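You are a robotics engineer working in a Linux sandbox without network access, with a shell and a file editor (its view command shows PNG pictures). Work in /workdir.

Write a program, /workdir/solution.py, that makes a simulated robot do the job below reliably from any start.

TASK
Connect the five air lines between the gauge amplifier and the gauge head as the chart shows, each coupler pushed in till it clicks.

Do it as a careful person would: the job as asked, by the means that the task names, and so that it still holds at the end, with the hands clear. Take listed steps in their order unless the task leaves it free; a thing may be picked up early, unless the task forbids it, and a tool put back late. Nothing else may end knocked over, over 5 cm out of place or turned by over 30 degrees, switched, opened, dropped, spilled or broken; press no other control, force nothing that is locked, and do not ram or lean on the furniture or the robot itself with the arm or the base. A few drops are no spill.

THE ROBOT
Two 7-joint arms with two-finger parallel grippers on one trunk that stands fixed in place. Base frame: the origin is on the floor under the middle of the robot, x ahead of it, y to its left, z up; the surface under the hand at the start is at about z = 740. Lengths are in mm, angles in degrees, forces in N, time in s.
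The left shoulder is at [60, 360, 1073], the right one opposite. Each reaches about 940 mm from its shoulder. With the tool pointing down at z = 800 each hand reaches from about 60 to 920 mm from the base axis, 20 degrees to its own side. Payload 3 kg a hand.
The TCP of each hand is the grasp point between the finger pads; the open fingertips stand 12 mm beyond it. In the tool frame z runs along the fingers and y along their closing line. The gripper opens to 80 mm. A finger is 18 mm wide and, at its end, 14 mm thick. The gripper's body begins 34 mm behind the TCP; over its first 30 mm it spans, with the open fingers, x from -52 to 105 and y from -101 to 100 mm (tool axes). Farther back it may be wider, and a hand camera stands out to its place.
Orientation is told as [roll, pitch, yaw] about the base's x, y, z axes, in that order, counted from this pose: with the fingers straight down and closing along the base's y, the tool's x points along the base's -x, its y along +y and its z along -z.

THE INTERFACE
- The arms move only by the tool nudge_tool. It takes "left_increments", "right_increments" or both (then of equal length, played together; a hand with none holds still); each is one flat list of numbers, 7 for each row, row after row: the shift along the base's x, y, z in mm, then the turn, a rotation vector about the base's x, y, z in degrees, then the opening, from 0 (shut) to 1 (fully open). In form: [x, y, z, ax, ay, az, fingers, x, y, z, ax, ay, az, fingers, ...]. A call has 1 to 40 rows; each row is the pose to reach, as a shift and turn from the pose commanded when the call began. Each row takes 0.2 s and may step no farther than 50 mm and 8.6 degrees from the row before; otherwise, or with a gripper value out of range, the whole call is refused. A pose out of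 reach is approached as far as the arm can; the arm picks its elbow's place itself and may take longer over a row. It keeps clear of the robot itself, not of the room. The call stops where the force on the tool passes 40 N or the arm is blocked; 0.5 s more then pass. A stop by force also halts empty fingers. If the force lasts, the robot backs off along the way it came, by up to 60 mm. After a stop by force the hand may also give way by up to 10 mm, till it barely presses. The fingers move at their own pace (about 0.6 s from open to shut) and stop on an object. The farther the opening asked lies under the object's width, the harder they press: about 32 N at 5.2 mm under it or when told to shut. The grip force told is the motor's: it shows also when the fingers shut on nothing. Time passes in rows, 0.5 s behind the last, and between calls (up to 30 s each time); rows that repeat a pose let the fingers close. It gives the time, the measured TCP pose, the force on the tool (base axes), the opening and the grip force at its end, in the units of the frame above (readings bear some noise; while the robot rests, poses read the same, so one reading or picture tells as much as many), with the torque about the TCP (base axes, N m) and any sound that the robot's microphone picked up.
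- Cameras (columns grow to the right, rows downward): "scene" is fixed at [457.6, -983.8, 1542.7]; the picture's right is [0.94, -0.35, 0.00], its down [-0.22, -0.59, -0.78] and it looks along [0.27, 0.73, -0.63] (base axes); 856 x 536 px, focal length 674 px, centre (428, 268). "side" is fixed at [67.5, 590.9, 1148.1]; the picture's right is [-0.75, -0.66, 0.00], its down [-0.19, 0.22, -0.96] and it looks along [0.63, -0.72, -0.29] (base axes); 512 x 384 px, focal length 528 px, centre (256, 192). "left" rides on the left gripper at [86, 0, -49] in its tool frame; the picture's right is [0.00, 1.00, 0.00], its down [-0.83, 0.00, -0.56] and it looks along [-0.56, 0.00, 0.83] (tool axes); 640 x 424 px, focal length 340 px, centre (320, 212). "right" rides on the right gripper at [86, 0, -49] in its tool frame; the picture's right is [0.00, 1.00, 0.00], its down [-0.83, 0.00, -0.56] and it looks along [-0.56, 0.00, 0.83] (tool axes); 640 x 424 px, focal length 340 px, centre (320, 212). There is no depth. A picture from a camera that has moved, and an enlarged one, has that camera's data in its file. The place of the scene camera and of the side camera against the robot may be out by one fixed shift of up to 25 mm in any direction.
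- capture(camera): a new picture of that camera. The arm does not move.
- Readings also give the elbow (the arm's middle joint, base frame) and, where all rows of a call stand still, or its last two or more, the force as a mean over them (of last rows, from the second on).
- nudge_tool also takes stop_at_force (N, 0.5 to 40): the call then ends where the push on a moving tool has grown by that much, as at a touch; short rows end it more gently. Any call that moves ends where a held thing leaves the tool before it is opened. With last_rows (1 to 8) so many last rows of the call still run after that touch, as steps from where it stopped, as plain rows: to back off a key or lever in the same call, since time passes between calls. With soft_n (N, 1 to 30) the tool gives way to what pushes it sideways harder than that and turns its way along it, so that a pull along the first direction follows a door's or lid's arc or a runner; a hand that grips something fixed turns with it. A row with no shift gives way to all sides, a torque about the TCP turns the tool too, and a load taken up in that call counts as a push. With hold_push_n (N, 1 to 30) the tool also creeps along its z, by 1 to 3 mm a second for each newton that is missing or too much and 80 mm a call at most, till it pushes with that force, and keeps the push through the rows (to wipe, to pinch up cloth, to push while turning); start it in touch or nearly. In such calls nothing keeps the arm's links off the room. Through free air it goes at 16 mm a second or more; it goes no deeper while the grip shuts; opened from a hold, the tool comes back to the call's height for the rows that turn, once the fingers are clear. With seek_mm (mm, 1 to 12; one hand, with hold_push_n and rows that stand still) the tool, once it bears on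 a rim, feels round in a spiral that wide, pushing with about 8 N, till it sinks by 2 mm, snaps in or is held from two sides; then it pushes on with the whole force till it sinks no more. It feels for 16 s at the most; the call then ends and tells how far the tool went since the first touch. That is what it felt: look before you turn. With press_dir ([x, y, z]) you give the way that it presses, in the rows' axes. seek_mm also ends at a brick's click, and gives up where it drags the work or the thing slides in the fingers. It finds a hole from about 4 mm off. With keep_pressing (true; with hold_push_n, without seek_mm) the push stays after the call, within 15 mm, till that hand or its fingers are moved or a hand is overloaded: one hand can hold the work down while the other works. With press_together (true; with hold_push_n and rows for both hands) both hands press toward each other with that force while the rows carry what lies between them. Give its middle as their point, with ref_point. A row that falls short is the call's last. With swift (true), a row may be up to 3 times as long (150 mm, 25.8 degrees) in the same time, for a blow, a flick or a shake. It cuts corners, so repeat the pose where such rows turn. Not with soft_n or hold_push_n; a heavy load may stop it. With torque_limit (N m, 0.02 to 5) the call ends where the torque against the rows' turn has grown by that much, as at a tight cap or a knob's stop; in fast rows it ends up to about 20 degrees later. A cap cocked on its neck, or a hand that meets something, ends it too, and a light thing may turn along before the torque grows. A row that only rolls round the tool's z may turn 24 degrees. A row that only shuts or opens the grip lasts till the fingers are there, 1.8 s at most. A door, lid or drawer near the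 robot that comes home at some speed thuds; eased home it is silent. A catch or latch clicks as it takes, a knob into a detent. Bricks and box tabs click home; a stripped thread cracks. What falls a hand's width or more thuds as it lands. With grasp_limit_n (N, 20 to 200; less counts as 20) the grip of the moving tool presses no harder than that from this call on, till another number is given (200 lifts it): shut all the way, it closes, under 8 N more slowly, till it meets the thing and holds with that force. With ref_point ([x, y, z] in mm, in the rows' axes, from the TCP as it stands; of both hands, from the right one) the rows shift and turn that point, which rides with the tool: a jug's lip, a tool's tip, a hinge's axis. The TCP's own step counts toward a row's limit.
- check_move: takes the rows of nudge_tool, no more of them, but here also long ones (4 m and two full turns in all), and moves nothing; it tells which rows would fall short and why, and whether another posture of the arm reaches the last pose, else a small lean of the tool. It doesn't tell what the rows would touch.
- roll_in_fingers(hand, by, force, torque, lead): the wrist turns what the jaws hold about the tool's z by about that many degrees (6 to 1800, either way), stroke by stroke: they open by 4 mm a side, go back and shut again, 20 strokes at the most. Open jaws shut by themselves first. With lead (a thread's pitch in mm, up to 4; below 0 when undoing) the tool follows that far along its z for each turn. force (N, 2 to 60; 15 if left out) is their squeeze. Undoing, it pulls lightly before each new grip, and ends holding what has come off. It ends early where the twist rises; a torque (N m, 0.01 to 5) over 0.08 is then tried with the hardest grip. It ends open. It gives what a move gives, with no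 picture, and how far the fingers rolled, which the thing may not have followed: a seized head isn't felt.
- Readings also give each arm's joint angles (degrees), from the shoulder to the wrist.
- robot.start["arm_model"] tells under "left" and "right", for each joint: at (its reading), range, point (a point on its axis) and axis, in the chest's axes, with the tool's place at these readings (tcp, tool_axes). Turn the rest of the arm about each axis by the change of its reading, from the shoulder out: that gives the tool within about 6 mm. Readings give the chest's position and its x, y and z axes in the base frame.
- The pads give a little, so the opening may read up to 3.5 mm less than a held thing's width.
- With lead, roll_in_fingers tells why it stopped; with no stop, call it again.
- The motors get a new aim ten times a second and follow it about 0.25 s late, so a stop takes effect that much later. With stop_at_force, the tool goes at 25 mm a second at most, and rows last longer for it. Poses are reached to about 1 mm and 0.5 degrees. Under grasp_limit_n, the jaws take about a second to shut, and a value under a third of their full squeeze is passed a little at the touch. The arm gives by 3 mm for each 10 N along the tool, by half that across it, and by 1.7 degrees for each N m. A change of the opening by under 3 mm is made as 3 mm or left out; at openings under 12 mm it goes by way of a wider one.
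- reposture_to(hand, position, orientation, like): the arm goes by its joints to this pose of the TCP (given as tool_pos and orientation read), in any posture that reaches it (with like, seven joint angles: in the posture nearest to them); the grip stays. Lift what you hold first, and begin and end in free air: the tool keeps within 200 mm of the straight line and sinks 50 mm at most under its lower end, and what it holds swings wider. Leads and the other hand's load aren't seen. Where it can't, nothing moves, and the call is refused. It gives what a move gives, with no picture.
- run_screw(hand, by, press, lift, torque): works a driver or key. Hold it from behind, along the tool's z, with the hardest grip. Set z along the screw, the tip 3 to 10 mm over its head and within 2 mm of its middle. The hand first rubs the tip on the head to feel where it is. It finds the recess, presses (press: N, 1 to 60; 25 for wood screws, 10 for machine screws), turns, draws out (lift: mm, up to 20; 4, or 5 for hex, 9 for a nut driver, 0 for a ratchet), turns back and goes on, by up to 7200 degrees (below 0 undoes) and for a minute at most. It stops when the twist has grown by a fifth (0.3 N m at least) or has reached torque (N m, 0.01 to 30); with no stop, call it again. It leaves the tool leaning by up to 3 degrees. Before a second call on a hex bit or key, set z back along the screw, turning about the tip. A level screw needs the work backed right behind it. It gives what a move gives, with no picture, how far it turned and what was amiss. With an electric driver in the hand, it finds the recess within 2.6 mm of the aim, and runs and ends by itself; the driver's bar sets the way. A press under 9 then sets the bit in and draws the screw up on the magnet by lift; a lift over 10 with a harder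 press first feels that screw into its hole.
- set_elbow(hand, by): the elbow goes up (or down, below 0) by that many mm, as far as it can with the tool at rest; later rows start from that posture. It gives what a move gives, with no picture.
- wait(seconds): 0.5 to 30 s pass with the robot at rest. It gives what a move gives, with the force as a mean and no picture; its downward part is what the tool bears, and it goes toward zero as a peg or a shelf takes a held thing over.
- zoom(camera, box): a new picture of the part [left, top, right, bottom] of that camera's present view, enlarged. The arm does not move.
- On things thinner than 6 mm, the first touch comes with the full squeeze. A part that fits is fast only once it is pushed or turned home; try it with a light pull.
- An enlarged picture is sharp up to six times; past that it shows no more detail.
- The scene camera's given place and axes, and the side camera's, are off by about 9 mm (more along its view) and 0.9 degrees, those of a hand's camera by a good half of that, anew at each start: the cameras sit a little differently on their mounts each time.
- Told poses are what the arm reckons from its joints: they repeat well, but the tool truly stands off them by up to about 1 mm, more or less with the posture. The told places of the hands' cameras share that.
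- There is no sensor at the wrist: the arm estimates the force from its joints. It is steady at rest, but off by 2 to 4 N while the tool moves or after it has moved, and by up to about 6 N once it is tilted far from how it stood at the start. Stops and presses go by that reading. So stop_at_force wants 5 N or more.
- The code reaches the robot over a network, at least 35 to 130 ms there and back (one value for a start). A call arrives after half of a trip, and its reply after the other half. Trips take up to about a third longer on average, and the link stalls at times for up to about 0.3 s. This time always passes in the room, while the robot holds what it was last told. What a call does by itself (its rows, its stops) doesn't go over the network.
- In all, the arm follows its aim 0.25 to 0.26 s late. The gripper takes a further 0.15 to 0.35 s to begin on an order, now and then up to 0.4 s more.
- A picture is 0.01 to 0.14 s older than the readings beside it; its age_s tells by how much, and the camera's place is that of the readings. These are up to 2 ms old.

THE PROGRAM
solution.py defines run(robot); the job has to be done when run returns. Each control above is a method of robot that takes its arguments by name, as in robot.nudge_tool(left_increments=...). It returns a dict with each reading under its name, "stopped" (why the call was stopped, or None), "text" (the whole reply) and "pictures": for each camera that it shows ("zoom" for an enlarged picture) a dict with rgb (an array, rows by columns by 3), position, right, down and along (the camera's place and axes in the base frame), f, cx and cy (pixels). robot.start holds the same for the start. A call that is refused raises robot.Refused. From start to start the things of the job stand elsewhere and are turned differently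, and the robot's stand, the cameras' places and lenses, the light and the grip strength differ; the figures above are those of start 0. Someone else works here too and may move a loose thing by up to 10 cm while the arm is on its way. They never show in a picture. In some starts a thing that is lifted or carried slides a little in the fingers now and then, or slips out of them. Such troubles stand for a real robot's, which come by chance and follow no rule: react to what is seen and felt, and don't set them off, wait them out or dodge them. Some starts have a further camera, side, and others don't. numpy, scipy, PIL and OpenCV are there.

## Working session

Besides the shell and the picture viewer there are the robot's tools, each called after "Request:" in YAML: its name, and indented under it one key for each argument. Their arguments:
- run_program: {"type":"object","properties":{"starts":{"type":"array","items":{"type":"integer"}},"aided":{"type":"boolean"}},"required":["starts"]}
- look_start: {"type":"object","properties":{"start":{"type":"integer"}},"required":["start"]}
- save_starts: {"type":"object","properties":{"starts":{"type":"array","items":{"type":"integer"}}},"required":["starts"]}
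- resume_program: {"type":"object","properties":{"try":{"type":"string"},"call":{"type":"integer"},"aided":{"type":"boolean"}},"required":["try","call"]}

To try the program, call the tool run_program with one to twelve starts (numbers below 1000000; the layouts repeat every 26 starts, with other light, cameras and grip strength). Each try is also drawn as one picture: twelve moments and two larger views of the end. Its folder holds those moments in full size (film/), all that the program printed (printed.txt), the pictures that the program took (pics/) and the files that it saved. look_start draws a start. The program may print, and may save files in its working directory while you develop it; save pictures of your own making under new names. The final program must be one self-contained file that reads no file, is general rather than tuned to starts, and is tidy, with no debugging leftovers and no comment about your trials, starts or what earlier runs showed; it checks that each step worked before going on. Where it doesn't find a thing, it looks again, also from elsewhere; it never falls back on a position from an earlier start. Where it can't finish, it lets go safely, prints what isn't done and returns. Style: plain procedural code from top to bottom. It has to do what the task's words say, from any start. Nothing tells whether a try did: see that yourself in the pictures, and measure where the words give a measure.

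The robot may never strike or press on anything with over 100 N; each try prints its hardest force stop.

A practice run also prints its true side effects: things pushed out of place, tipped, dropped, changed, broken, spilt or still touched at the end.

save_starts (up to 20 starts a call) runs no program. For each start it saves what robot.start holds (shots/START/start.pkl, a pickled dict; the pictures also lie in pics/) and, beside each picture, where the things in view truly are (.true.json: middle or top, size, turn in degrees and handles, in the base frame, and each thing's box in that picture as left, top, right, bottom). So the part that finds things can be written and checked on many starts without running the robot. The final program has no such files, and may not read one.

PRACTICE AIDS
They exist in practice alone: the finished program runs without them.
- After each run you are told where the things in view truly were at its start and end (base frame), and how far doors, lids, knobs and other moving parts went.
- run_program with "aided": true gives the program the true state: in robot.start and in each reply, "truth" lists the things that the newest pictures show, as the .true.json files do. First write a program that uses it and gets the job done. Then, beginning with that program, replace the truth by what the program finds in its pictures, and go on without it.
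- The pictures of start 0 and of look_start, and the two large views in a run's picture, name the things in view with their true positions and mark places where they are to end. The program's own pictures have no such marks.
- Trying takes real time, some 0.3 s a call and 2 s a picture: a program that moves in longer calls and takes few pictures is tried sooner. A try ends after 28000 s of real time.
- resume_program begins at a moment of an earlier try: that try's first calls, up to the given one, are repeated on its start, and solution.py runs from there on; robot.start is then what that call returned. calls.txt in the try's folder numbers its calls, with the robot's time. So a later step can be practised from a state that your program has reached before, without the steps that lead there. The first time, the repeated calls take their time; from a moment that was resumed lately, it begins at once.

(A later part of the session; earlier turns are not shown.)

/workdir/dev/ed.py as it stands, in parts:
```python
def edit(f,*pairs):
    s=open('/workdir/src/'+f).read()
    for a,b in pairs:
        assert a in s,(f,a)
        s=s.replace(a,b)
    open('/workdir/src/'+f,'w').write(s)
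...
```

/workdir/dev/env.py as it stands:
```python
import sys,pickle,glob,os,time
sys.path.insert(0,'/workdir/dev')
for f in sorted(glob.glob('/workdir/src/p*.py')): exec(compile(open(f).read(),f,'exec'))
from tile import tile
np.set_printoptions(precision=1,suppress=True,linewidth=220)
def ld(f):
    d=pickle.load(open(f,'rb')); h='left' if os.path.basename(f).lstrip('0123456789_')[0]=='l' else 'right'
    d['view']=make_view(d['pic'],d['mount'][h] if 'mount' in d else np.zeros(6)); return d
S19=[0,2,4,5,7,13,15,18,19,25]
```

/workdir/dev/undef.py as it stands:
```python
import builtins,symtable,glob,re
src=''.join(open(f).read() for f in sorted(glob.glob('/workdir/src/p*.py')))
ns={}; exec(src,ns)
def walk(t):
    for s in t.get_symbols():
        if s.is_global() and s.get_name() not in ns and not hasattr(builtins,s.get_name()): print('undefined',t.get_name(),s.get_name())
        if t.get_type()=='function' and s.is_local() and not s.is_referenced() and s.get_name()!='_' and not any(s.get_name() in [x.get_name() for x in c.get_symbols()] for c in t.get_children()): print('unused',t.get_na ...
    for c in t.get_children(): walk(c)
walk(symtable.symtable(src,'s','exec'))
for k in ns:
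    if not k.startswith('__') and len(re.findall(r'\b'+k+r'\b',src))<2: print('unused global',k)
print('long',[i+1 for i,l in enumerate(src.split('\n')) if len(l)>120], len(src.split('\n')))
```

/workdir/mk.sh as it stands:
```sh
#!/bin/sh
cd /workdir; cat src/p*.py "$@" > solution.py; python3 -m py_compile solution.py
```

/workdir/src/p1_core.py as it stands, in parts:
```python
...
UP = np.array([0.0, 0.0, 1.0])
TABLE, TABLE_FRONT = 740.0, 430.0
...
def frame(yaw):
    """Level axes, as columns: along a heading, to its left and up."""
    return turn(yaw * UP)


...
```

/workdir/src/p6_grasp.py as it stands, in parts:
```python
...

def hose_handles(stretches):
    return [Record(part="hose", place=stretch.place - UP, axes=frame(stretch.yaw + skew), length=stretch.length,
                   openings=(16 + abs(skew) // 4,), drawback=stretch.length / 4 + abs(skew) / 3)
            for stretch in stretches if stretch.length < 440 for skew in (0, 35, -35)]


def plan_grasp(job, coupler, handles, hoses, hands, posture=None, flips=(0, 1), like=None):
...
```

```bash
cd /workdir && python3 - <<'E'
exec(open('/workdir/dev/ed.py').read())
edit('p6_grasp.py',('''def hose_handles(stretches):
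    return [Record(part="hose", place=stretch.place - UP, axes=frame(stretch.yaw + skew), length=stretch.length,
                   openings=(16 + abs(skew) // 4,), drawback=stretch.length / 4 + abs(skew) / 3)
''','''def hose_handles(stretches):
    """Where a hose can be gripped: best near its coupler and away from the table's edge."""
    return [Record(part="hose", place=stretch.place - UP, axes=frame(stretch.yaw + skew), length=stretch.length,
                   openings=(16 + abs(skew) // 4,),
                   drawback=stretch.length / 4 + abs(skew) / 3 + 2 * max(TABLE_FRONT + 55 - stretch.place[0], 0))
'''))
E
cat dev/ed.py; grep -n "TABLE_FRONT" src/*.py; ./mk.sh dev/trace.py && echo ok
```

```text
def edit(f,*pairs):
    s=open('/workdir/src/'+f).read()
    for a,b in pairs:
        assert a in s,(f,a)
        s=s.replace(a,b)
    open('/workdir/src/'+f,'w').write(s)
def between(f,a,b,new):
    s=open('/workdir/src/'+f).read(); i=s.index(a); j=s.index(b,i) if b else len(s)
    open('/workdir/src/'+f,'w').write(s[:i]+new+s[j:])
src/p1_core.py:20:TABLE, TABLE_FRONT = 740.0, 430.0
src/p6_grasp.py:50:                   drawback=stretch.length / 4 + abs(skew) / 3 + 2 * max(TABLE_FRONT + 55 - stretch.place[0], 0))
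src/p8_main.py:136:    if spot and not coupler.likeness and coupler.centre[0] < TABLE_FRONT + 50:
ok
```

Request:
run_program:
  starts: [156,160,161,163,167,169,171,175,177,181,186,207]
  aided: true

```text
start 156: the program ran to its end; ended at 768 s after 342 calls; force stops 0; side effects: none; picture: runs/033_start156/film.png
truly, at the start (base frame, mm): blue air line middle [714.0, -218.0, 743.0]; blue coupler middle [692.0, 59.0, 747.0], turned -175.0 degrees; blue coupler middle [736.0, -496.0, 747.0], turned -176.0 degrees; red air line middle [514.0, -148.0, 743.0]; red coupler middle [521.0, 130.0, 747.0], turned 178.0 degrees; red coupler middle [507.0, -426.0, 747.0], turned 178.0 degrees; yellow air line middle [740.0, -54.0, 744.0]; yellow coupler middle [805.0, 212.0, 747.0], turned 168.0 degrees; yellow coupler middle [586.0, -263.0, 751.0], turned 118.0 degrees; green air line middle [587.0, -111.0, 743.0]; green coupler middle [587.0, 167.0, 747.0], turned -180.0 degrees; green coupler middle [588.0, -389.0, 747.0], turned -180.0 degrees; white air line middle [647.0, -78.0, 743.0]; white coupler middle [657.0, 200.0, 747.0], turned 178.0 degrees; white coupler middle [638.0, -356.0, 747.0], turned 178.0 degrees; gauge amplifier middle [852.0, -19.0, 822.0], turned -79.0 degrees
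truly, at the end (base frame, mm): blue air line middle [660.0, -119.0, 750.0]; blue coupler middle [785.0, 71.0, 768.0], turned 95.0 degrees; blue coupler middle [760.0, -282.0, 768.0], turned -96.0 degrees; red air line middle [664.0, -166.0, 755.0]; red coupler middle [789.0, 27.0, 768.0], turned 96.0 degrees; red coupler middle [750.0, -370.0, 767.0], turned -96.0 degrees; yellow air line middle [719.0, -120.0, 754.0]; yellow coupler middle [794.0, -17.0, 768.0], turned 95.0 degrees; yellow coupler middle [769.0, -195.0, 768.0], turned -96.0 degrees; green air line middle [643.0, -183.0, 752.0]; green coupler middle [799.0, -61.0, 768.0], turned 96.0 degrees; green coupler middle [755.0, -326.0, 768.0], turned -96.0 degrees; white air line middle [646.0, -156.0, 750.0]; white coupler middle [803.0, -104.0, 768.0], turned 95.0 degrees; white coupler middle [764.0, -239.0, 768.0], turned -96.0 degrees
plugged 10 clicked 10 tries {'yg': 2} moved [('a', 33, -6), ('g', 0, 0)] real 1477

start 160: the program ran to its end; ended at 818 s after 378 calls; force stops 0; side effects: none; picture: runs/033_start160/film.png
truly, at the start (base frame, mm): blue air line middle [631.0, 131.0, 743.0]; blue coupler middle [614.0, 408.0, 747.0], turned -176.0 degrees; blue coupler middle [649.0, -146.0, 747.0], turned -176.0 degrees; red air line middle [481.0, -52.0, 743.0]; red coupler middle [479.0, 226.0, 747.0], turned -179.0 degrees; red coupler middle [484.0, -330.0, 747.0], turned -180.0 degrees; yellow air line middle [680.0, -74.0, 743.0]; yellow coupler middle [646.0, 202.0, 747.0], turned -174.0 degrees; yellow coupler middle [722.0, -347.0, 747.0], turned -171.0 degrees; green air line middle [537.0, -44.0, 743.0]; green coupler middle [541.0, 234.0, 747.0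], turned 179.0 degrees; green coupler middle [534.0, -322.0, 747.0], turned 179.0 degrees; white air line middle [501.0, 114.0, 743.0]; white coupler middle [496.0, 392.0, 747.0], turned -179.0 degrees; white coupler middle [507.0, -164.0, 747.0], turned -179.0 degrees; gauge amplifier middle [806.0, 138.0, 820.0], turned -86.0 degrees
truly, at the end (base frame, mm): blue air line middle [601.0, 39.0, 749.0]; blue coupler middle [713.0, 220.0, 768.0], turned 94.0 degrees; blue coupler middle [725.0, -139.0, 768.0], turned -98.0 degrees; red air line middle [609.0, -22.0, 756.0]; red coupler middle [716.0, 176.0, 767.0], turned 94.0 degrees; red coupler middle [713.0, -226.0, 768.0], turned -98.0 degrees; yellow air line middle [589.0, 18.0, 751.0]; yellow coupler middle [719.0, 132.0, 768.0], turned 94.0 degrees; yellow coupler middle [736.0, -52.0, 768.0], turned -97.0 degrees; green air line middle [587.0, -38.0, 751.0]; green coupler middle [722.0, 88.0, 768.0], turned 94.0 degrees; green coupler middle [719.0, -183.0, 768.0], turned -98.0 degrees; white air line middle [585.0, -24.0, 752.0]; white coupler middle [725.0, 44.0, 768.0], turned 94.0 degrees; white coupler middle [730.0, -95.0, 768.0], turned -97.0 degrees
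plugged 10 clicked 10 tries {'ya': 2, 'yg': 2} moved [('a', 0, 0), ('g', 17, 1)] real 1757

start 161: the program ran to its end; ended at 1027 s after 446 calls; force stops 0; side effects: none; picture: runs/033_start161/film.png
truly, at the start (base frame, mm): blue air line middle [768.0, 81.0, 744.0]; blue coupler middle [835.0, 350.0, 747.0], turned 167.0 degrees; blue coupler middle [703.0, -188.0, 747.0], turned 160.0 degrees; red air line middle [470.0, -74.0, 743.0]; red coupler middle [477.0, 204.0, 747.0], turned 179.0 degrees; red coupler middle [463.0, -352.0, 747.0], turned 179.0 degrees; yellow air line middle [730.0, -137.0, 743.0]; yellow coupler middle [725.0, 141.0, 747.0], turned 178.0 degrees; yellow coupler middle [726.0, -415.0, 747.0], turned -180.0 degrees; green air line middle [632.0, -154.0, 743.0]; green coupler middle [651.0, 124.0, 747.0], turned 176.0 degrees; green coupler middle [615.0, -431.0, 747.0], turned 176.0 degrees; white air line middle [619.0, -28.0, 743.0]; white coupler middle [662.0, 247.0, 747.0], turned 171.0 degrees; white coupler middle [577.0, -303.0, 747.0], turned 171.0 degrees; gauge head middle [825.0, -185.0, 795.0], turned -90.0 degrees
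truly, at the end (base frame, mm): blue air line middle [680.0, 6.0, 752.0]; blue coupler middle [788.0, 167.0, 768.0], turned 91.0 degrees; blue coupler middle [729.0, -180.0, 768.0], turned -91.0 degrees; red air line middle [653.0, -65.0, 758.0]; red coupler middle [790.0, 123.0, 768.0], turned 92.0 degrees; red coupler middle [726.0, -268.0, 769.0], turned -91.0 degrees; yellow air line middle [689.0, -25.0, 755.0]; yellow coupler middle [792.0, 79.0, 768.0], turned 92.0 degrees; yellow coupler middle [730.0, -92.0, 768.0], turned -91.0 degrees; green air line middle [629.0, -83.0, 750.0]; green coupler middle [793.0, 35.0, 768.0], turned 92.0 degrees; green coupler middle [728.0, -224.0, 768.0], turned -91.0 degrees; white air line middle [621.0, -63.0, 752.0]; white coupler middle [794.0, -9.0, 768.0], turned 92.0 degrees; white coupler middle [730.0, -136.0, 768.0], turned -91.0 degrees
plugged 10 clicked 10 tries {'yg': 3, 'bg': 2} moved [('g', 3, -2), ('a', 16, 1)] real 2184

start 163: the program ran to its end; ended at 1053 s after 501 calls; force stops 0; side effects: none; picture: runs/033_start163/film.png
truly, at the start (base frame, mm): blue air line middle [654.0, 46.0, 744.0]; blue coupler middle [703.0, 319.0, 747.0], turned 169.0 degrees; blue coupler middle [604.0, -225.0, 747.0], turned 169.0 degrees; red air line middle [475.0, -55.0, 743.0]; red coupler middle [468.0, 223.0, 747.0], turned -179.0 degrees; red coupler middle [483.0, -333.0, 747.0], turned -179.0 degrees; yellow air line middle [737.0, -87.0, 743.0]; yellow coupler middle [722.0, 189.0, 747.0], turned 176.0 degrees; yellow coupler middle [780.0, -361.0, 747.0], turned -172.0 degrees; green air line middle [632.0, -97.0, 743.0]; green coupler middle [642.0, 178.0, 747.0],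 turned 173.0 degrees; green coupler middle [625.0, -374.0, 747.0], turned 178.0 degrees; white air line middle [631.0, -109.0, 744.0]; white coupler middle [569.0, 162.0, 747.0], turned -167.0 degrees; white coupler middle [695.0, -379.0, 747.0], turned -167.0 degrees; gauge amplifier middle [802.0, 96.0, 820.0], turned -93.0 degrees
truly, at the end (base frame, mm): blue air line middle [610.0, 2.0, 750.0]; blue coupler middle [719.0, 188.0, 768.0], turned 88.0 degrees; blue coupler middle [723.0, -174.0, 768.0], turned -88.0 degrees; red air line middle [624.0, -60.0, 760.0]; red coupler middle [717.0, 144.0, 767.0], turned 87.0 degrees; red coupler middle [727.0, -261.0, 768.0], turned -87.0 degrees; yellow air line middle [597.0, -45.0, 754.0]; yellow coupler middle [715.0, 100.0, 768.0], turned 91.0 degrees; yellow coupler middle [718.0, -86.0, 768.0], turned -88.0 degrees; green air line middle [614.0, -57.0, 752.0]; green coupler middle [713.0, 56.0, 768.0], turned 86.0 degrees; green coupler middle [726.0, -218.0, 768.0], turned 93.0 degrees; white air line middle [604.0, -94.0, 753.0]; white coupler middle [711.0, 12.0, 768.0], turned 87.0 degrees; white coupler middle [720.0, -130.0, 768.0], turned -86.0 degrees
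plugged 10 clicked 10 tries {'ya': 3, 'ga': 2} moved [('a', 0, 0), ('g', 30, 5)] real 2100

start 167: the program ran to its end; ended at 900 s after 414 calls; force stops 0; side effects: none; picture: runs/033_start167/film.png
truly, at the start (base frame, mm): blue air line middle [683.0, -80.0, 744.0]; blue coupler middle [630.0, 193.0, 747.0], turned -170.0 degrees; blue coupler middle [728.0, -352.0, 747.0], turned -179.0 degrees; red air line middle [496.0, -79.0, 743.0]; red coupler middle [487.0, 199.0, 747.0], turned -178.0 degrees; red coupler middle [505.0, -357.0, 747.0], turned -178.0 degrees; yellow air line middle [724.0, 81.0, 744.0]; yellow coupler middle [766.0, 355.0, 747.0], turned 162.0 degrees; yellow coupler middle [681.0, -193.0, 748.0], turned 164.0 degrees; green air line middle [531.0, 68.0, 743.0]; green coupler middle [530.0, 346.0, 747.0], turned -180.0 degrees; green coupler middle [533.0, -210.0, 747.0], turned -180.0 degrees; white air line middle [686.0, -93.0, 743.0]; white coupler middle [724.0, 180.0, 747.0], turned 173.0 degrees; white coupler middle [651.0, -367.0, 747.0], turned 179.0 degrees; gauge amplifier middle [829.0, 129.0, 820.0], turned -90.0 degrees
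truly, at the end (base frame, mm): blue air line middle [620.0, 38.0, 756.0]; blue coupler middle [744.0, 219.0, 768.0], turned 92.0 degrees; blue coupler middle [711.0, -141.0, 768.0], turned -86.0 degrees; red air line middle [632.0, -28.0, 758.0]; red coupler middle [743.0, 175.0, 768.0], turned 90.0 degrees; red coupler middle [719.0, -229.0, 768.0], turned -86.0 degrees; yellow air line middle [592.0, 8.0, 753.0]; yellow coupler middle [742.0, 131.0, 768.0], turned 90.0 degrees; yellow coupler middle [705.0, -53.0, 768.0], turned -85.0 degrees; green air line middle [599.0, -44.0, 750.0]; green coupler middle [742.0, 87.0, 768.0], turned 89.0 degrees; green coupler middle [716.0, -185.0, 768.0], turned -86.0 degrees; white air line middle [586.0, -43.0, 752.0]; white coupler middle [741.0, 43.0, 768.0], turned 88.0 degrees; white coupler middle [709.0, -97.0, 768.0], turned -85.0 degrees
plugged 10 clicked 10 tries {'wa': 6, 'yg': 2, 'ba': 4} moved [('g', 0, 0), ('a', 1, -1)] real 1889

start 169: the program ran to its end; ended at 915 s after 409 calls; force stops 0; side effects: none; picture: runs/033_start169/film.png
truly, at the start (base frame, mm): blue air line middle [766.0, -21.0, 743.0]; blue coupler middle [746.0, 256.0, 747.0], turned -176.0 degrees; blue coupler middle [788.0, -299.0, 747.0], turned -174.0 degrees; red air line middle [527.0, 78.0, 743.0]; red coupler middle [543.0, 356.0, 747.0], turned 177.0 degrees; red coupler middle [512.0, -199.0, 747.0], turned 177.0 degrees; yellow air line middle [714.0, 148.0, 743.0]; yellow coupler middle [728.0, 425.0, 747.0], turned 177.0 degrees; yellow coupler middle [699.0, -130.0, 747.0], turned 177.0 degrees; green air line middle [572.0, -17.0, 743.0]; green coupler middle [589.0, 260.0, 747.0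], turned 177.0 degrees; green coupler middle [556.0, -295.0, 747.0], turned 177.0 degrees; white air line middle [612.0, 137.0, 743.0]; white coupler middle [617.0, 415.0, 747.0], turned 179.0 degrees; white coupler middle [607.0, -141.0, 747.0], turned 179.0 degrees; gauge head middle [853.0, -73.0, 797.0], turned -89.0 degrees
truly, at the end (base frame, mm): blue air line middle [651.0, 94.0, 749.0]; blue coupler middle [763.0, 275.0, 768.0], turned 94.0 degrees; blue coupler middle [776.0, -73.0, 768.0], turned -89.0 degrees; red air line middle [665.0, 34.0, 756.0]; red coupler middle [766.0, 231.0, 768.0], turned 94.0 degrees; red coupler middle [778.0, -161.0, 767.0], turned -89.0 degrees; yellow air line middle [631.0, 79.0, 750.0]; yellow coupler middle [768.0, 187.0, 768.0], turned 94.0 degrees; yellow coupler middle [774.0, 15.0, 768.0], turned -89.0 degrees; green air line middle [641.0, 1.0, 751.0]; green coupler middle [771.0, 144.0, 768.0], turned 94.0 degrees; green coupler middle [777.0, -117.0, 768.0], turned -89.0 degrees; white air line middle [636.0, 28.0, 751.0]; white coupler middle [773.0, 100.0, 768.0], turned 93.0 degrees; white coupler middle [776.0, -29.0, 768.0], turned -89.0 degrees
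plugged 10 clicked 10 tries {'ba': 3, 'bg': 2} moved [('a', 1, 0), ('g', 21, -1)] real 1904

start 171: the program ran to its end; ended at 904 s after 431 calls; force stops 0; side effects: none; picture: runs/033_start171/film.png
truly, at the start (base frame, mm): blue air line middle [622.0, 70.0, 743.0]; blue coupler middle [620.0, 348.0, 747.0], turned -180.0 degrees; blue coupler middle [635.0, -207.0, 747.0], turned -172.0 degrees; red air line middle [514.0, 70.0, 743.0]; red coupler middle [543.0, 347.0, 747.0], turned 173.0 degrees; red coupler middle [485.0, -207.0, 747.0], turned 174.0 degrees; yellow air line middle [737.0, 94.0, 743.0]; yellow coupler middle [802.0, 365.0, 747.0], turned 165.0 degrees; yellow coupler middle [675.0, -178.0, 747.0], turned 169.0 degrees; green air line middle [578.0, -72.0, 743.0]; green coupler middle [513.0, 196.0, 749.0], turned -176.0 degrees; green coupler middle [642.0, -341.0, 747.0], turned -171.0 degrees; white air line middle [597.0, -58.0, 745.0]; white coupler middle [601.0, 214.0, 747.0], turned -170.0 degrees; white coupler middle [560.0, -331.0, 747.0], turned 175.0 degrees; gauge amplifier middle [817.0, 123.0, 822.0], turned -80.0 degrees
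truly, at the end (base frame, mm): blue air line middle [621.0, 26.0, 750.0]; blue coupler middle [749.0, 212.0, 768.0], turned 97.0 degrees; blue coupler middle [727.0, -135.0, 768.0], turned -90.0 degrees; red air line middle [633.0, -28.0, 759.0]; red coupler middle [754.0, 168.0, 768.0], turned 96.0 degrees; red coupler middle [727.0, -224.0, 768.0], turned -89.0 degrees; yellow air line middle [609.0, 25.0, 750.0]; yellow coupler middle [759.0, 124.0, 768.0], turned 96.0 degrees; yellow coupler middle [727.0, -47.0, 768.0], turned -90.0 degrees; green air line middle [616.0, -39.0, 754.0]; green coupler middle [763.0, 80.0, 768.0], turned 96.0 degrees; green coupler middle [728.0, -179.0, 768.0], turned -90.0 degrees; white air line middle [625.0, -44.0, 753.0]; white coupler middle [767.0, 37.0, 768.0], turned 95.0 degrees; white coupler middle [727.0, -91.0, 768.0], turned -89.0 degrees
plugged 10 clicked 10 tries {} moved [('g', 3, 0), ('a', 32, -3)] real 1856

start 175: the program ran to its end; ended at 889 s after 418 calls; force stops 0; side effects: none; picture: runs/033_start175/film.png
truly, at the start (base frame, mm): blue air line middle [655.0, -26.0, 743.0]; blue coupler middle [707.0, 247.0, 747.0], turned 171.0 degrees; blue coupler middle [605.0, -300.0, 747.0], turned 169.0 degrees; red air line middle [491.0, -114.0, 743.0]; red coupler middle [498.0, 164.0, 747.0], turned 179.0 degrees; red coupler middle [484.0, -392.0, 747.0], turned 179.0 degrees; yellow air line middle [692.0, -183.0, 743.0]; yellow coupler middle [659.0, 94.0, 748.0], turned -178.0 degrees; yellow coupler middle [724.0, -459.0, 747.0], turned -174.0 degrees; green air line middle [564.0, -213.0, 743.0]; green coupler middle [551.0, 65.0, 747.0], turned -177.0 degrees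; green coupler middle [578.0, -490.0, 747.0], turned -177.0 degrees; white air line middle [585.0, -23.0, 743.0]; white coupler middle [608.0, 254.0, 747.0], turned 175.0 degrees; white coupler middle [539.0, -296.0, 748.0], turned 159.0 degrees; gauge amplifier middle [793.0, 24.0, 820.0], turned -92.0 degrees
truly, at the end (base frame, mm): blue air line middle [590.0, -53.0, 749.0]; blue coupler middle [707.0, 115.0, 768.0], turned 88.0 degrees; blue coupler middle [709.0, -231.0, 768.0], turned -92.0 degrees; red air line middle [600.0, -122.0, 756.0]; red coupler middle [707.0, 70.0, 768.0], turned 88.0 degrees; red coupler middle [707.0, -319.0, 767.0], turned -91.0 degrees; yellow air line middle [570.0, -82.0, 751.0]; yellow coupler middle [706.0, 27.0, 768.0], turned 89.0 degrees; yellow coupler middle [710.0, -143.0, 768.0], turned -91.0 degrees; green air line middle [572.0, -150.0, 751.0]; green coupler middle [703.0, -17.0, 768.0], turned 88.0 degrees; green coupler middle [708.0, -275.0, 768.0], turned -91.0 degrees; white air line middle [580.0, -87.0, 750.0]; white coupler middle [703.0, -61.0, 768.0], turned 88.0 degrees; white coupler middle [710.0, -187.0, 768.0], turned -91.0 degrees
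plugged 10 clicked 10 tries {'ya': 3, 'yg': 2} moved [('g', 19, -1), ('a', 0, 0)] real 1957

start 177: the program ran to its end; ended at 793 s after 357 calls; force stops 0; side effects: none; picture: runs/033_start177/film.png
truly, at the start (base frame, mm): blue air line middle [634.0, 125.0, 743.0]; blue coupler middle [615.0, 403.0, 747.0], turned -176.0 degrees; blue coupler middle [654.0, -152.0, 747.0], turned -176.0 degrees; red air line middle [599.0, -35.0, 743.0]; red coupler middle [598.0, 243.0, 747.0], turned -180.0 degrees; red coupler middle [601.0, -313.0, 747.0], turned -180.0 degrees; yellow air line middle [726.0, 119.0, 743.0]; yellow coupler middle [701.0, 396.0, 747.0], turned -175.0 degrees; yellow coupler middle [750.0, -158.0, 747.0], turned -175.0 degrees; green air line middle [537.0, 60.0, 743.0]; green coupler middle [563.0, 336.0, 747.0], turned 175.0 degrees; green coupler middle [511.0, -217.0, 747.0], turned 175.0 degrees; white air line middle [697.0, 7.0, 743.0]; white coupler middle [641.0, 279.0, 747.0], turned -168.0 degrees; white coupler middle [754.0, -266.0, 747.0], turned -168.0 degrees
truly, at the end (base frame, mm): blue air line middle [662.0, 106.0, 749.0]; blue coupler middle [777.0, 282.0, 768.0], turned 87.0 degrees; blue coupler middle [770.0, -83.0, 768.0], turned -90.0 degrees; red air line middle [677.0, 34.0, 753.0]; red coupler middle [774.0, 238.0, 768.0], turned 87.0 degrees; red coupler middle [770.0, -171.0, 768.0], turned -90.0 degrees; yellow air line middle [641.0, 125.0, 751.0]; yellow coupler middle [772.0, 194.0, 768.0], turned 87.0 degrees; yellow coupler middle [769.0, 5.0, 768.0], turned -90.0 degrees; green air line middle [639.0, 19.0, 753.0]; green coupler middle [770.0, 150.0, 768.0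], turned 87.0 degrees; green coupler middle [770.0, -127.0, 768.0], turned -90.0 degrees; white air line middle [628.0, 28.0, 751.0]; white coupler middle [767.0, 106.0, 768.0], turned 87.0 degrees; white coupler middle [769.0, -39.0, 768.0], turned -90.0 degrees
plugged 10 clicked 10 tries {'yg': 4} moved [('g', 0, 0), ('a', 0, 0)] real 1646

start 181: the program ran to its end; ended at 866 s after 419 calls; force stops 0; side effects: none; picture: runs/033_start181/film.png
truly, at the start (base frame, mm): blue air line middle [674.0, -152.0, 743.0]; blue coupler middle [698.0, 125.0, 747.0], turned 175.0 degrees; blue coupler middle [650.0, -429.0, 747.0], turned 175.0 degrees; red air line middle [467.0, -3.0, 743.0]; red coupler middle [475.0, 275.0, 747.0], turned 179.0 degrees; red coupler middle [460.0, -281.0, 747.0], turned 179.0 degrees; yellow air line middle [757.0, 22.0, 743.0]; yellow coupler middle [813.0, 293.0, 747.0], turned 169.0 degrees; yellow coupler middle [710.0, -252.0, 747.0], turned 170.0 degrees; green air line middle [548.0, 31.0, 743.0]; green coupler middle [522.0, 298.0, 747.0], turned -157.0 degrees; green coupler middle [523.0, -242.0, 747.0], turned 179.0 degrees; white air line middle [541.0, -59.0, 744.0]; white coupler middle [512.0, 216.0, 747.0], turned -174.0 degrees; white coupler middle [555.0, -336.0, 747.0], turned -175.0 degrees; gauge head middle [825.0, -185.0, 795.0], turned -90.0 degrees
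truly, at the end (base frame, mm): blue air line middle [631.0, -6.0, 749.0]; blue coupler middle [763.0, 179.0, 768.0], turned 100.0 degrees; blue coupler middle [728.0, -184.0, 768.0], turned -91.0 degrees; red air line middle [649.0, -61.0, 763.0]; red coupler middle [770.0, 135.0, 768.0], turned 100.0 degrees; red coupler middle [728.0, -272.0, 767.0], turned -90.0 degrees; yellow air line middle [621.0, 12.0, 754.0]; yellow coupler middle [778.0, 92.0, 768.0], turned -80.0 degrees; yellow coupler middle [729.0, -96.0, 768.0], turned 90.0 degrees; green air line middle [625.0, -89.0, 753.0]; green coupler middle [785.0, 49.0, 768.0], turned 99.0 degrees; green coupler middle [728.0, -228.0, 768.0], turned -90.0 degrees; white air line middle [620.0, -71.0, 751.0]; white coupler middle [792.0, 5.0, 768.0], turned 99.0 degrees; white coupler middle [729.0, -140.0, 768.0], turned -90.0 degrees
plugged 10 clicked 10 tries {'yg': 2} moved [('a', 31, -5), ('g', 0, 0)] real 1680

start 186: the program ran to its end; ended at 752 s after 349 calls; force stops 0; side effects: none; picture: runs/033_start186/film.png
truly, at the start (base frame, mm): blue air line middle [631.0, 131.0, 743.0]; blue coupler middle [614.0, 409.0, 747.0], turned -176.0 degrees; blue coupler middle [649.0, -146.0, 747.0], turned -176.0 degrees; red air line middle [481.0, -52.0, 743.0]; red coupler middle [479.0, 226.0, 747.0], turned -179.0 degrees; red coupler middle [484.0, -330.0, 747.0], turned -179.0 degrees; yellow air line middle [680.0, -73.0, 743.0]; yellow coupler middle [646.0, 202.0, 747.0], turned -174.0 degrees; yellow coupler middle [722.0, -347.0, 747.0], turned -171.0 degrees; green air line middle [537.0, -43.0, 743.0]; green coupler middle [541.0, 235.0, 747.0], turned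 179.0 degrees; green coupler middle [535.0, -321.0, 747.0], turned 179.0 degrees; white air line middle [501.0, 114.0, 743.0]; white coupler middle [496.0, 392.0, 747.0], turned -179.0 degrees; white coupler middle [507.0, -164.0, 747.0], turned -179.0 degrees; gauge head middle [803.0, -150.0, 797.0], turned -98.0 degrees
truly, at the end (base frame, mm): blue air line middle [603.0, 47.0, 750.0]; blue coupler middle [713.0, 220.0, 768.0], turned 94.0 degrees; blue coupler middle [727.0, -138.0, 768.0], turned -98.0 degrees; red air line middle [609.0, -23.0, 756.0]; red coupler middle [714.0, 176.0, 767.0], turned 95.0 degrees; red coupler middle [715.0, -225.0, 768.0], turned -98.0 degrees; yellow air line middle [608.0, 44.0, 751.0]; yellow coupler middle [719.0, 132.0, 768.0], turned 94.0 degrees; yellow coupler middle [738.0, -51.0, 768.0], turned -97.0 degrees; green air line middle [588.0, -37.0, 751.0]; green coupler middle [722.0, 88.0, 768.0], turned 94.0 degrees; green coupler middle [721.0, -181.0, 768.0], turned -98.0 degrees; white air line middle [586.0, -17.0, 752.0]; white coupler middle [725.0, 45.0, 768.0], turned 94.0 degrees; white coupler middle [733.0, -94.0, 768.0], turned -97.0 degrees
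plugged 10 clicked 10 tries {'ya': 3, 'yg': 2} moved [('a', 0, 0), ('g', 21, 0)] real 1524

start 207: the program ran to its end; ended at 896 s after 433 calls; force stops 0; side effects: none; picture: runs/033_start207/film.png
truly, at the start (base frame, mm): blue air line middle [674.0, -152.0, 743.0]; blue coupler middle [698.0, 125.0, 747.0], turned 175.0 degrees; blue coupler middle [650.0, -429.0, 747.0], turned 175.0 degrees; red air line middle [467.0, -3.0, 743.0]; red coupler middle [475.0, 275.0, 747.0], turned 179.0 degrees; red coupler middle [460.0, -281.0, 747.0], turned 179.0 degrees; yellow air line middle [757.0, 22.0, 743.0]; yellow coupler middle [813.0, 293.0, 747.0], turned 169.0 degrees; yellow coupler middle [710.0, -252.0, 747.0], turned 170.0 degrees; green air line middle [548.0, 31.0, 743.0]; green coupler middle [522.0, 298.0, 747.0], turned -157.0 degrees; green coupler middle [523.0, -242.0, 747.0], turned 179.0 degrees; white air line middle [541.0, -59.0, 744.0]; white coupler middle [512.0, 216.0, 747.0], turned -174.0 degrees; white coupler middle [555.0, -336.0, 747.0], turned -175.0 degrees
truly, at the end (base frame, mm): blue air line middle [631.0, -11.0, 749.0]; blue coupler middle [761.0, 177.0, 768.0], turned 101.0 degrees; blue coupler middle [729.0, -184.0, 768.0], turned -91.0 degrees; red air line middle [646.0, -67.0, 763.0]; red coupler middle [769.0, 134.0, 768.0], turned 100.0 degrees; red coupler middle [728.0, -272.0, 767.0], turned -91.0 degrees; yellow air line middle [627.0, -35.0, 754.0]; yellow coupler middle [777.0, 91.0, 768.0], turned 99.0 degrees; yellow coupler middle [729.0, -96.0, 768.0], turned -89.0 degrees; green air line middle [630.0, -72.0, 753.0]; green coupler middle [785.0, 48.0, 768.0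], turned 100.0 degrees; green coupler middle [729.0, -228.0, 768.0], turned -92.0 degrees; white air line middle [631.0, -100.0, 751.0]; white coupler middle [792.0, 4.0, 768.0], turned 100.0 degrees; white coupler middle [730.0, -140.0, 768.0], turned -90.0 degrees
plugged 10 clicked 10 tries {'yg': 2} moved [('g', 1, -1), ('a', 31, -4)] real 1790
```

```bash
cd /workdir && ls runs | tail -14 && cat dev/bx.py && ls runs/033_start156 | grep -v pkl && cat src/p2_chart.py src/p3_coupler.py
```

```text
031_start155
032_start151
033_start156
033_start160
033_start161
033_start163
033_start167
033_start169
033_start171
033_start175
033_start177
033_start181
033_start186
033_start207
from env import *
for r in sys.argv[1:]:
    last={}
    for f in sorted(glob.glob('/workdir/runs/%s/*.pkl'%r)):
        d=pickle.load(open(f,'rb'))
        for t in d['truth'] or []:
            if 'gauge' in t['name']:
                c=np.array(t['centre'])
                if t['name'] not in last or np.linalg.norm(c-last[t['name']])>6: print(r,os.path.basename(f),d['read']['time'],t['name'],c,t['yaw']); last[t['name']]=c
        if 'job' in d and 'survey' in f:
            for n,b in d['job']['boxes'].items():
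                if n+'e' not in last or np.linalg.norm(b.face-last[n+'e'])>6: print('   est',os.path.basename(f),d['read']['time'],n,b.face,round(b.yaw)); last[n+'e']=b.face
calls.txt
film
film.png
log.txt
pics
printed.txt
solution.py


# ---------------------------------------------------------------- the chart

def read_labels(box):
    """Small pictures, dark on light, of the labels over a box's five ports."""
    view, box = box.portrait, box.portrait.box
    back, right = heading(box.yaw), heading(box.yaw - 90)
    ink = grey(view) * (-1 if box.name == "gauge head" else 1)
    return [sample(view, ink, grid(port_place(box, index) + 18.5 * back + (BOX_HEIGHT - PORT_HEIGHT) * UP,
                                   -back, right, np.arange(-14, 14.1, 0.5), np.arange(-9, 9.1, 0.5)))
            for index in range(5)]


def find_bars(view):
    """The corners of the coloured bars on a sheet of paper, from the top bar down."""
    rgb = cv2.GaussianBlur(view.rgb.astype(np.float32), (0, 0), 0.7)
    palest = rgb.min(2)
    paper = (palest > 0.72 * np.percentile(palest, 96)) & (palest > 0.7 * rgb.max(2))
    count, patches, stats, _ = cv2.connectedComponentsWithStats((~paper).astype(np.uint8), connectivity=4)
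    level = view.axes[:2] @ np.cross(view.axes[2], UP)
    bars = []
    for number in range(1, count):
        area = stats[number, cv2.CC_STAT_AREA]
        if not 400 < area < 15000:
            continue
        pixels = np.argwhere(patches == number)[:, ::-1].astype(np.float32)
        _, sides, angle = cv2.minAreaRect(pixels)
        if area > 0.6 * sides[0] * sides[1] and 5 * min(sides) < max(sides) < 16 * min(sides):
            right = heading(angle if sides[0] > sides[1] else angle + 90)[:2]
            right *= np.sign(right @ level)
            outward = CORNERS @ np.array([right, [-right[1], right[0]]])
            bars.append(pixels[np.argmax(pixels @ outward.T, 0)] + outward / 2)
    return sorted(bars, key=lambda corners: corners.mean(0) @ [-level[1], level[0]])


def match_glyphs(view, centres, down, right, labels):
    """For each glyph on the chart the port that bears it, and how well they match, the worst first."""
    scale, image = 35 / 24, grey(view)
    glyphs = [sample(view, image, grid(centre, down, right, scale * np.arange(-17, 17.1, 0.5),
                                       scale * np.arange(-12, 12.1, 0.5))) for centre in centres]
    alike = np.array([[cv2.matchTemplate(glyph, label, cv2.TM_CCOEFF_NORMED).max() for label in labels]
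                      for glyph in glyphs])
    rows, ports = linear_sum_assignment(-alike)
    return ports, np.sort(alike[rows, ports] * (alike.argmax(1) == ports))


def read_chart(view, boxes):
    """The chart's place and, for each colour, its port on either box; None if it can't be read."""
    bars = find_bars(view)
    if len(bars) != 4:
        return None
    lens = np.array([[view.focal, 0, view.middle[0]], [0, view.focal, view.middle[1]], [0, 0, 1]])
    labels = {name: read_labels(box) for name, box in boxes.items()}
    readings = []
    for white_row in range(5):
        model = np.array([[118 * x, 12.8 * y + CHART_ROW * row, 0] for row in range(5) if row != white_row
                          for x, y in CORNERS])
        _, spin, shift = cv2.solvePnP(model, np.concatenate(bars), lens, None, flags=cv2.SOLVEPNP_SQPNP)
        right, down, _ = cv2.Rodrigues(spin)[0].T @ view.axes
        rows = view.eye + shift.ravel() @ view.axes + np.outer(np.arange(5), CHART_ROW * down)
        numbers, number_matches = match_glyphs(view, rows - 147 * right, down, right, labels["amplifier"])
        letters, letter_matches = match_glyphs(view, rows + 147 * right, down, right, labels["gauge head"])
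        if min(number_matches[1], letter_matches[1]) < 0.8:
            continue
        ends = rows[:, None] + np.r_[-108:-70:4, 72:110:4][:, None] * right
        tints = np.median(sample(view, log_colours(view.rgb), ends), 1)
        tints += COLOURS["white"] - tints[white_row]
        colours = linear_sum_assignment(np.linalg.norm((tints[:, None] - list(COLOURS.values()))[..., :2], axis=2))[1]
        ports = {list(COLOURS)[colour]: {"amplifier": int(number), "gauge head": int(letter)}
                 for colour, number, letter in zip(colours, numbers, letters)}
        block = rows[0], np.stack([right, down, np.cross(right, down)], 1), [-212, -100, -3], [212, 210, 60]
        readings.append(Record(ports=ports, block=block, score=number_matches.sum() + letter_matches.sum()))
    return max(readings, key=lambda reading: reading.score, default=None)


# ---------------------------------------------------------------- couplers and hoses
# A coupler's own axes are: toward its tip, to its left, up. From its middle, the nipple
# reaches from 12 to 25, the hex from 2 to 12, the sleeve from -18 to 2, the boot from -25 to -18.

def open_table(view, blocks):
    """The pixels in which neither a block nor the hand's own fingers hide the table."""
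    visible = np.ones(view.rgb.shape[:2], np.uint8)
    visible[int(view.middle[1] + 0.29 * view.focal):] = 0
    for origin, axes, low, high in blocks:
        corners = origin + np.array(list(product(*zip(low, high)))) @ axes.T
        cv2.fillConvexPoly(visible, cv2.convexHull(project(view, corners).clip(-9999, 9999).astype(np.int32)), 0)
    return visible


def find_colours(view, blocks):
    """Adds to a view its colours against the table's, and each line colour's share in each pixel."""
    colours = log_colours(cv2.GaussianBlur(view.rgb, (0, 0), 0.7))
    view.open = open_table(view, blocks)
    places = grid(TABLE * UP, heading(0), heading(90), np.arange(440, 800, 6), view.eye[1] + np.arange(-220, 220, 6))
    seen = sample(view, view.open, places) > 0
    view.colours = colours - np.median(sample(view, colours, places)[seen] if seen.any() else colours[0], 0)
    view.shares = {}
    for name, colour in COLOURS.items():
        weights = np.float32([1, 1, 1 if name == "white" else 0.4])
        wanted, shown = np.float32(colour) * weights, view.colours * weights
        along = shown @ wanted / (wanted @ wanted)
        aside = np.linalg.norm(shown - along[..., None] * wanted, axis=2) / np.linalg.norm(wanted)
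        view.shares[name] = np.clip(along - aside, 0, 1)
    return view


def coupler_likeness(view, colour, centres, axes):
    """How much the picture looks like a coupler of a colour at each pose, up to about 1."""
    def part(image, alongs, sides, height):
        own = np.array([[along, side, height] for along in alongs for side in sides])
        return sample(view, image, centres[:, None] + own @ axes.transpose(0, 2, 1))

    share = view.shares[colour]
    stripes = part(share, (-15, -10, -5, -1), (-4.5, 0, 4.5), 4).reshape(-1, 4, 3).mean(1)
    sleeve = (stripes.mean(1) + stripes.min(1)) / 2
    flanks = part(share, (-21, -14, -8, -2), (-12, 12), 0).mean(1)
    boot = part(view.colours, (-23, -21), (-1.5, 1.5), 2).mean(1)
    brass = part(view.colours, (5, 9), (-4, 0, 4), 4).mean(1) + part(view.colours, (15, 19, 23), (0,), 1).mean(1)
    dark = np.clip(-boot[:, 2] / 0.7 + np.minimum(boot[:, 1], 0), 0, 1.2)
    glare = part(view.colours, (5, 9), (-4, 0, 4), 4)[..., 2].mean(1) * (colour != "white")
    golden = np.clip(np.maximum(-brass[:, 1] - abs(brass[:, 0]), glare - 0.3) / 0.5, 0, 1.2)
    hose = part(share, (-29, -33), (0,), 0).mean(1)
    return (sleeve - 0.6 * flanks) * (0.5 * dark + 0.3 * golden + 0.2 * hose)


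def find_couplers(view, colour):
    """The couplers of a colour that lie on the table in a picture."""
    step = 2.0
    places = grid(LYING_HEIGHT * UP, heading(0), heading(90), np.arange(380, 960, step), np.arange(-760, 760, step))
    share = sample(view, view.shares[colour] * view.open, places)
    blobs = cv2.GaussianBlur(share, (0, 0), 4.5 / step) - cv2.GaussianBlur(share, (0, 0), 15 / step)
    tops = np.argwhere((blobs == cv2.dilate(blobs, np.ones((9, 9)))) & (blobs > 0.24))
    trials = np.array(list(product(np.arange(0, 360, 7.5), np.arange(2, 13, 1.5), np.arange(-4.5, 5, 1.5))))
    axes = frame(trials[:, :1])
    shifts = axes[:, :, 0] * trials[:, 1:2] + axes[:, :, 1] * trials[:, 2:]
    found = []
    for row, column in sorted(tops, key=lambda at: -blobs[tuple(at)])[:25]:
        likeness = coupler_likeness(view, colour, places[row, column] + shifts, axes)
        best = likeness.argmax()
        found.append(Record(colour=colour, centre=places[row, column] + shifts[best], axes=axes[best],
                            likeness=likeness[best]))
    return [one for one in found if one.likeness > 0.3]


def apart(one, other):
    """Whether two sightings can be of different couplers."""
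    return np.linalg.norm(one.centre - other.centre) > (60 if one.colour == other.colour else 14)


def distinct(couplers, counts):
    """The clearest of the sightings that lie at one place, and of those no more than each colour's count."""
    kept = []
    for one in sorted(couplers, key=lambda one: -one.likeness):
        wanted = sum(other.colour == one.colour for other in kept) < counts[one.colour]
        if wanted and all(apart(one, other) for other in kept):
            kept.append(one)
    return kept


def outline(coupler, eye, in_hand):
    """The coupler's edges that show from an eye: points in its own axes, with a way across each edge."""
    sight = unit(eye - coupler.centre) @ coupler.axes
    tipward = np.array([1.0, 0.0, 0.0])
    side = unit(np.cross(tipward, sight))
    top = np.cross(side, tipward)

    def flank(first, last, sign):
        along, radius = np.linspace(first, last, 6).T
        return np.outer(along, tipward) + sign * np.outer(radius, side), np.tile(side, (6, 1))

    def arc(along, radius, first, last):
        angles = np.radians(np.linspace(first, last, 6))[:, None]
        spokes = np.cos(angles) * top + np.sin(angles) * side
        across = np.cross(np.cross(spokes, tipward), sight)
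        return along * tipward + radius * spokes, across / np.linalg.norm(across, axis=1, keepdims=True)

    edges = []
    for sign in (-1, 1):
        edges += [arc(2, 7.5, 5 * sign, 45 * sign), flank((-24, 3.45), (-20, 4.45), sign),
                  arc(-18, 4.9 if sight[0] < 0.1 else 7.0, 5 * sign, 40 * sign)]
        if in_hand:
            edges += [arc(-18, 4.9, 45 * sign, 70 * sign), arc(-18, 4.9, 75 * sign, 100 * sign),
                      arc(-25, 1.95, 5 * sign, 55 * sign), arc(-18, 6.5, 10 * sign, 90 * sign)]
        else:
            edges += [flank((-16, 7.5), (-9, 7.5), sign), flank((-7, 7.5), (1, 7.5), sign),
                      flank((3, 7.7), (11, 7.7), sign), flank((14, 3.0), (23, 3.0), sign)]
    return np.array(edges).transpose(1, 0, 2, 3)


def fit_coupler(coupler, views, spread, in_hand=False):
    """The pose near a guess whose outline best meets the pictures' edges.

    The spread tells how far the guess may be out: along its three axes, in tilt and in yaw.
    """
    def poses(trials):
        turns = turn(np.insert(trials[:, 3:], 0, 0, axis=1))
        return coupler.centre + trials[:, :3] @ coupler.axes.T, coupler.axes @ turns

    random = np.random.default_rng(0)
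    mean, scatter = np.zeros(5), np.diag(np.square(spread))
    for width in (0.8, 0.4, 0.2) if in_hand else (1.4, 0.6):
        images = [cv2.GaussianBlur(log_colours(view.rgb), (0, 0),
                                   0.7 * width * view.focal / np.linalg.norm(coupler.centre - view.eye))
                  for view in views]
        for _ in range(8):
            trials = random.multivariate_normal(mean, scatter, 300)
            centres, axes = poses(trials)
            contrast = 0
            for view, image in zip(views, images):
                points, across = outline(coupler, view.eye, in_hand)
                one, other = (sample(view, image, centres[:, None] + own.reshape(-1, 3) @ axes.transpose(0, 2, 1),
                                     cv2.BORDER_REPLICATE)
                              for own in (points + width * across, points - width * across))
                steps = (one - other).reshape(len(trials), *points.shape).mean(2)
                contrast += np.sqrt(np.linalg.norm(steps, axis=2) + 0.05).mean(1) / len(views)
            elite = trials[np.argsort(0.003 * np.square(trials / spread).sum(1) - contrast)[:30]]
            mean, scatter = elite.mean(0), np.cov(elite.T) + 0.3 * scatter
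    centres, axes = poses(mean[None])
    return changed(coupler, centre=centres[0], axes=axes[0], contrast=contrast.max())


def find_hoses(view):
    """For each colour, the places on the table where a hose or a sleeve shows."""
    step = 1.5
    places = grid((TABLE + 3) * UP, heading(0), heading(90), np.arange(442, 900, step), np.arange(-660, 660, step))
    seen = sample(view, cv2.erode(view.open, np.ones((5, 5))), places) > 0
    hoses = {}
    for colour, share in view.shares.items():
        ridges = cv2.morphologyEx(sample(view, share, places), cv2.MORPH_TOPHAT, np.ones((13, 13)))
        hoses[colour] = places[seen & (ridges > 0.3)]
    return hoses


def trace_hose(hose, coupler):
    """Stretches of a hose, one after the other from a coupler on: their place, heading and distance along it."""
    stretches, length = [], 25.0
    last = coupler.centre - length * coupler.axes[:, 0]
    ahead = hose[np.linalg.norm(hose - coupler.centre, axis=1) > 28]
    while len(ahead) and length < LINE_SPAN:
        nearest = ahead[np.linalg.norm(ahead - last, axis=1).argmin()]
        if np.linalg.norm(nearest - last) > (110 if stretches else 250):
            break
        near = hose[np.linalg.norm(hose - nearest, axis=1) < 12]
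        spreads, ways = np.linalg.eigh((near - near.mean(0)).T @ (near - near.mean(0)))
        slender = len(near) > 10 and spreads[2] > 4 * spreads[1]
        if slender:
            length, last = length + np.linalg.norm(near.mean(0) - last), near.mean(0)
            stretches.append(Record(place=last, yaw=bearing(ways[:, 2]), length=length))
        ahead = ahead[np.linalg.norm(ahead - nearest, axis=1) > (13 if slender else 4)]
    return stretches
```

View /workdir/runs/033_start156/film.png

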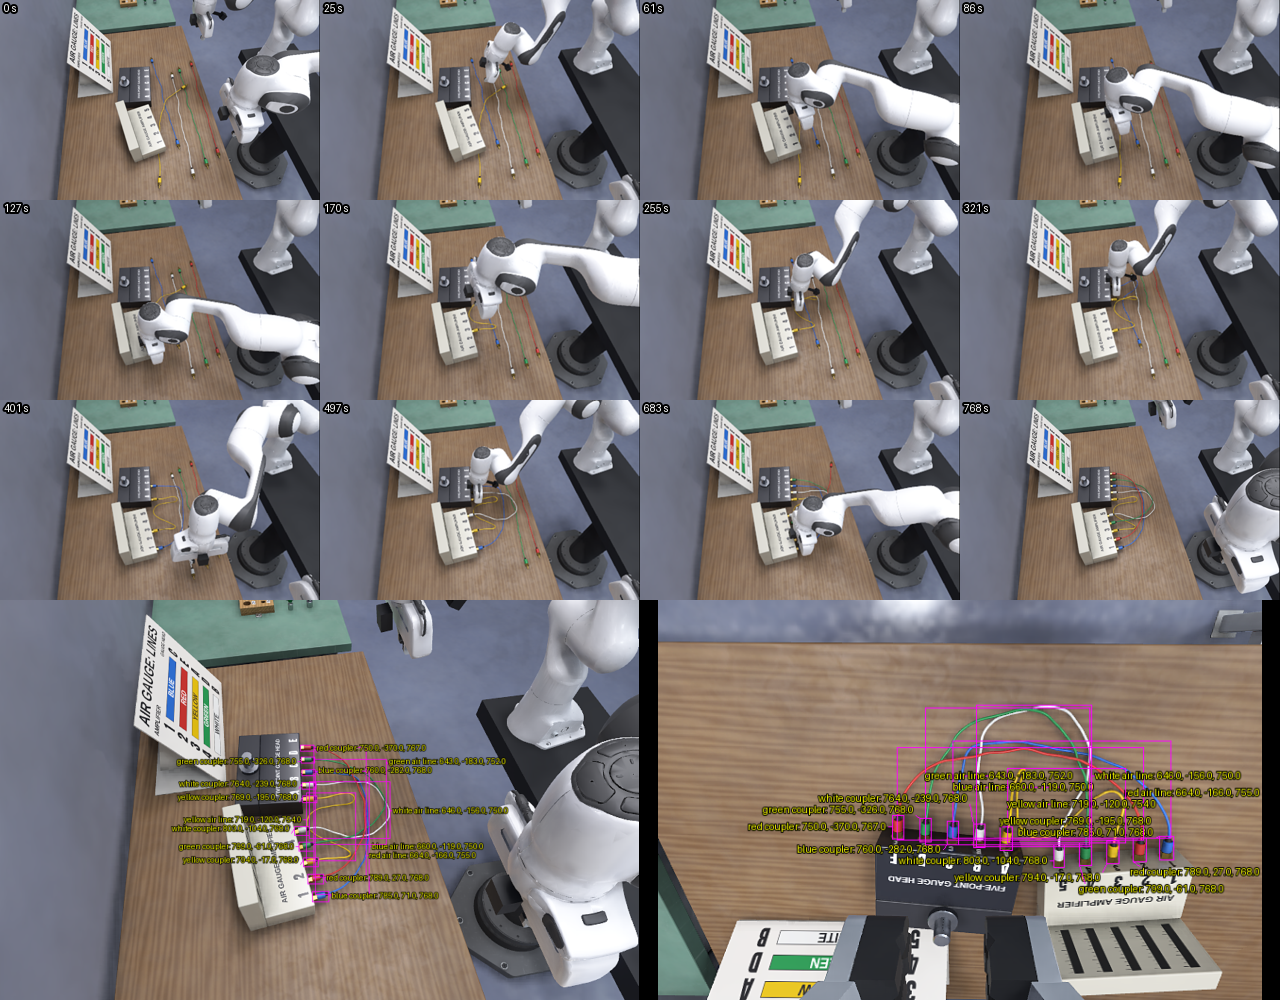

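```bash
cd /workdir && ./mk.sh && wc -l solution.py && awk 'length>120' solution.py | wc -l && grep -nE "truth|open\(|pickle|print\(" solution.py; (cd dev && python3 undef.py 2>&1 | tail -8); mkdir -p keep && cp solution.py keep/solution_v1.py && md5sum solution.py
```

```text
1542 solution.py
0
1538:        print("Stopped early:", trouble)
1542:            print(f"Not done: the {colour} line is not connected to the {name}.")
unused genexpr .0
unused genexpr .0
unused genexpr .0
unused genexpr .0
unused genexpr .0
unused genexpr .0
unused global run
long [] 1543
bcb78e55ac29075191568471f49d22ab  solution.py
```

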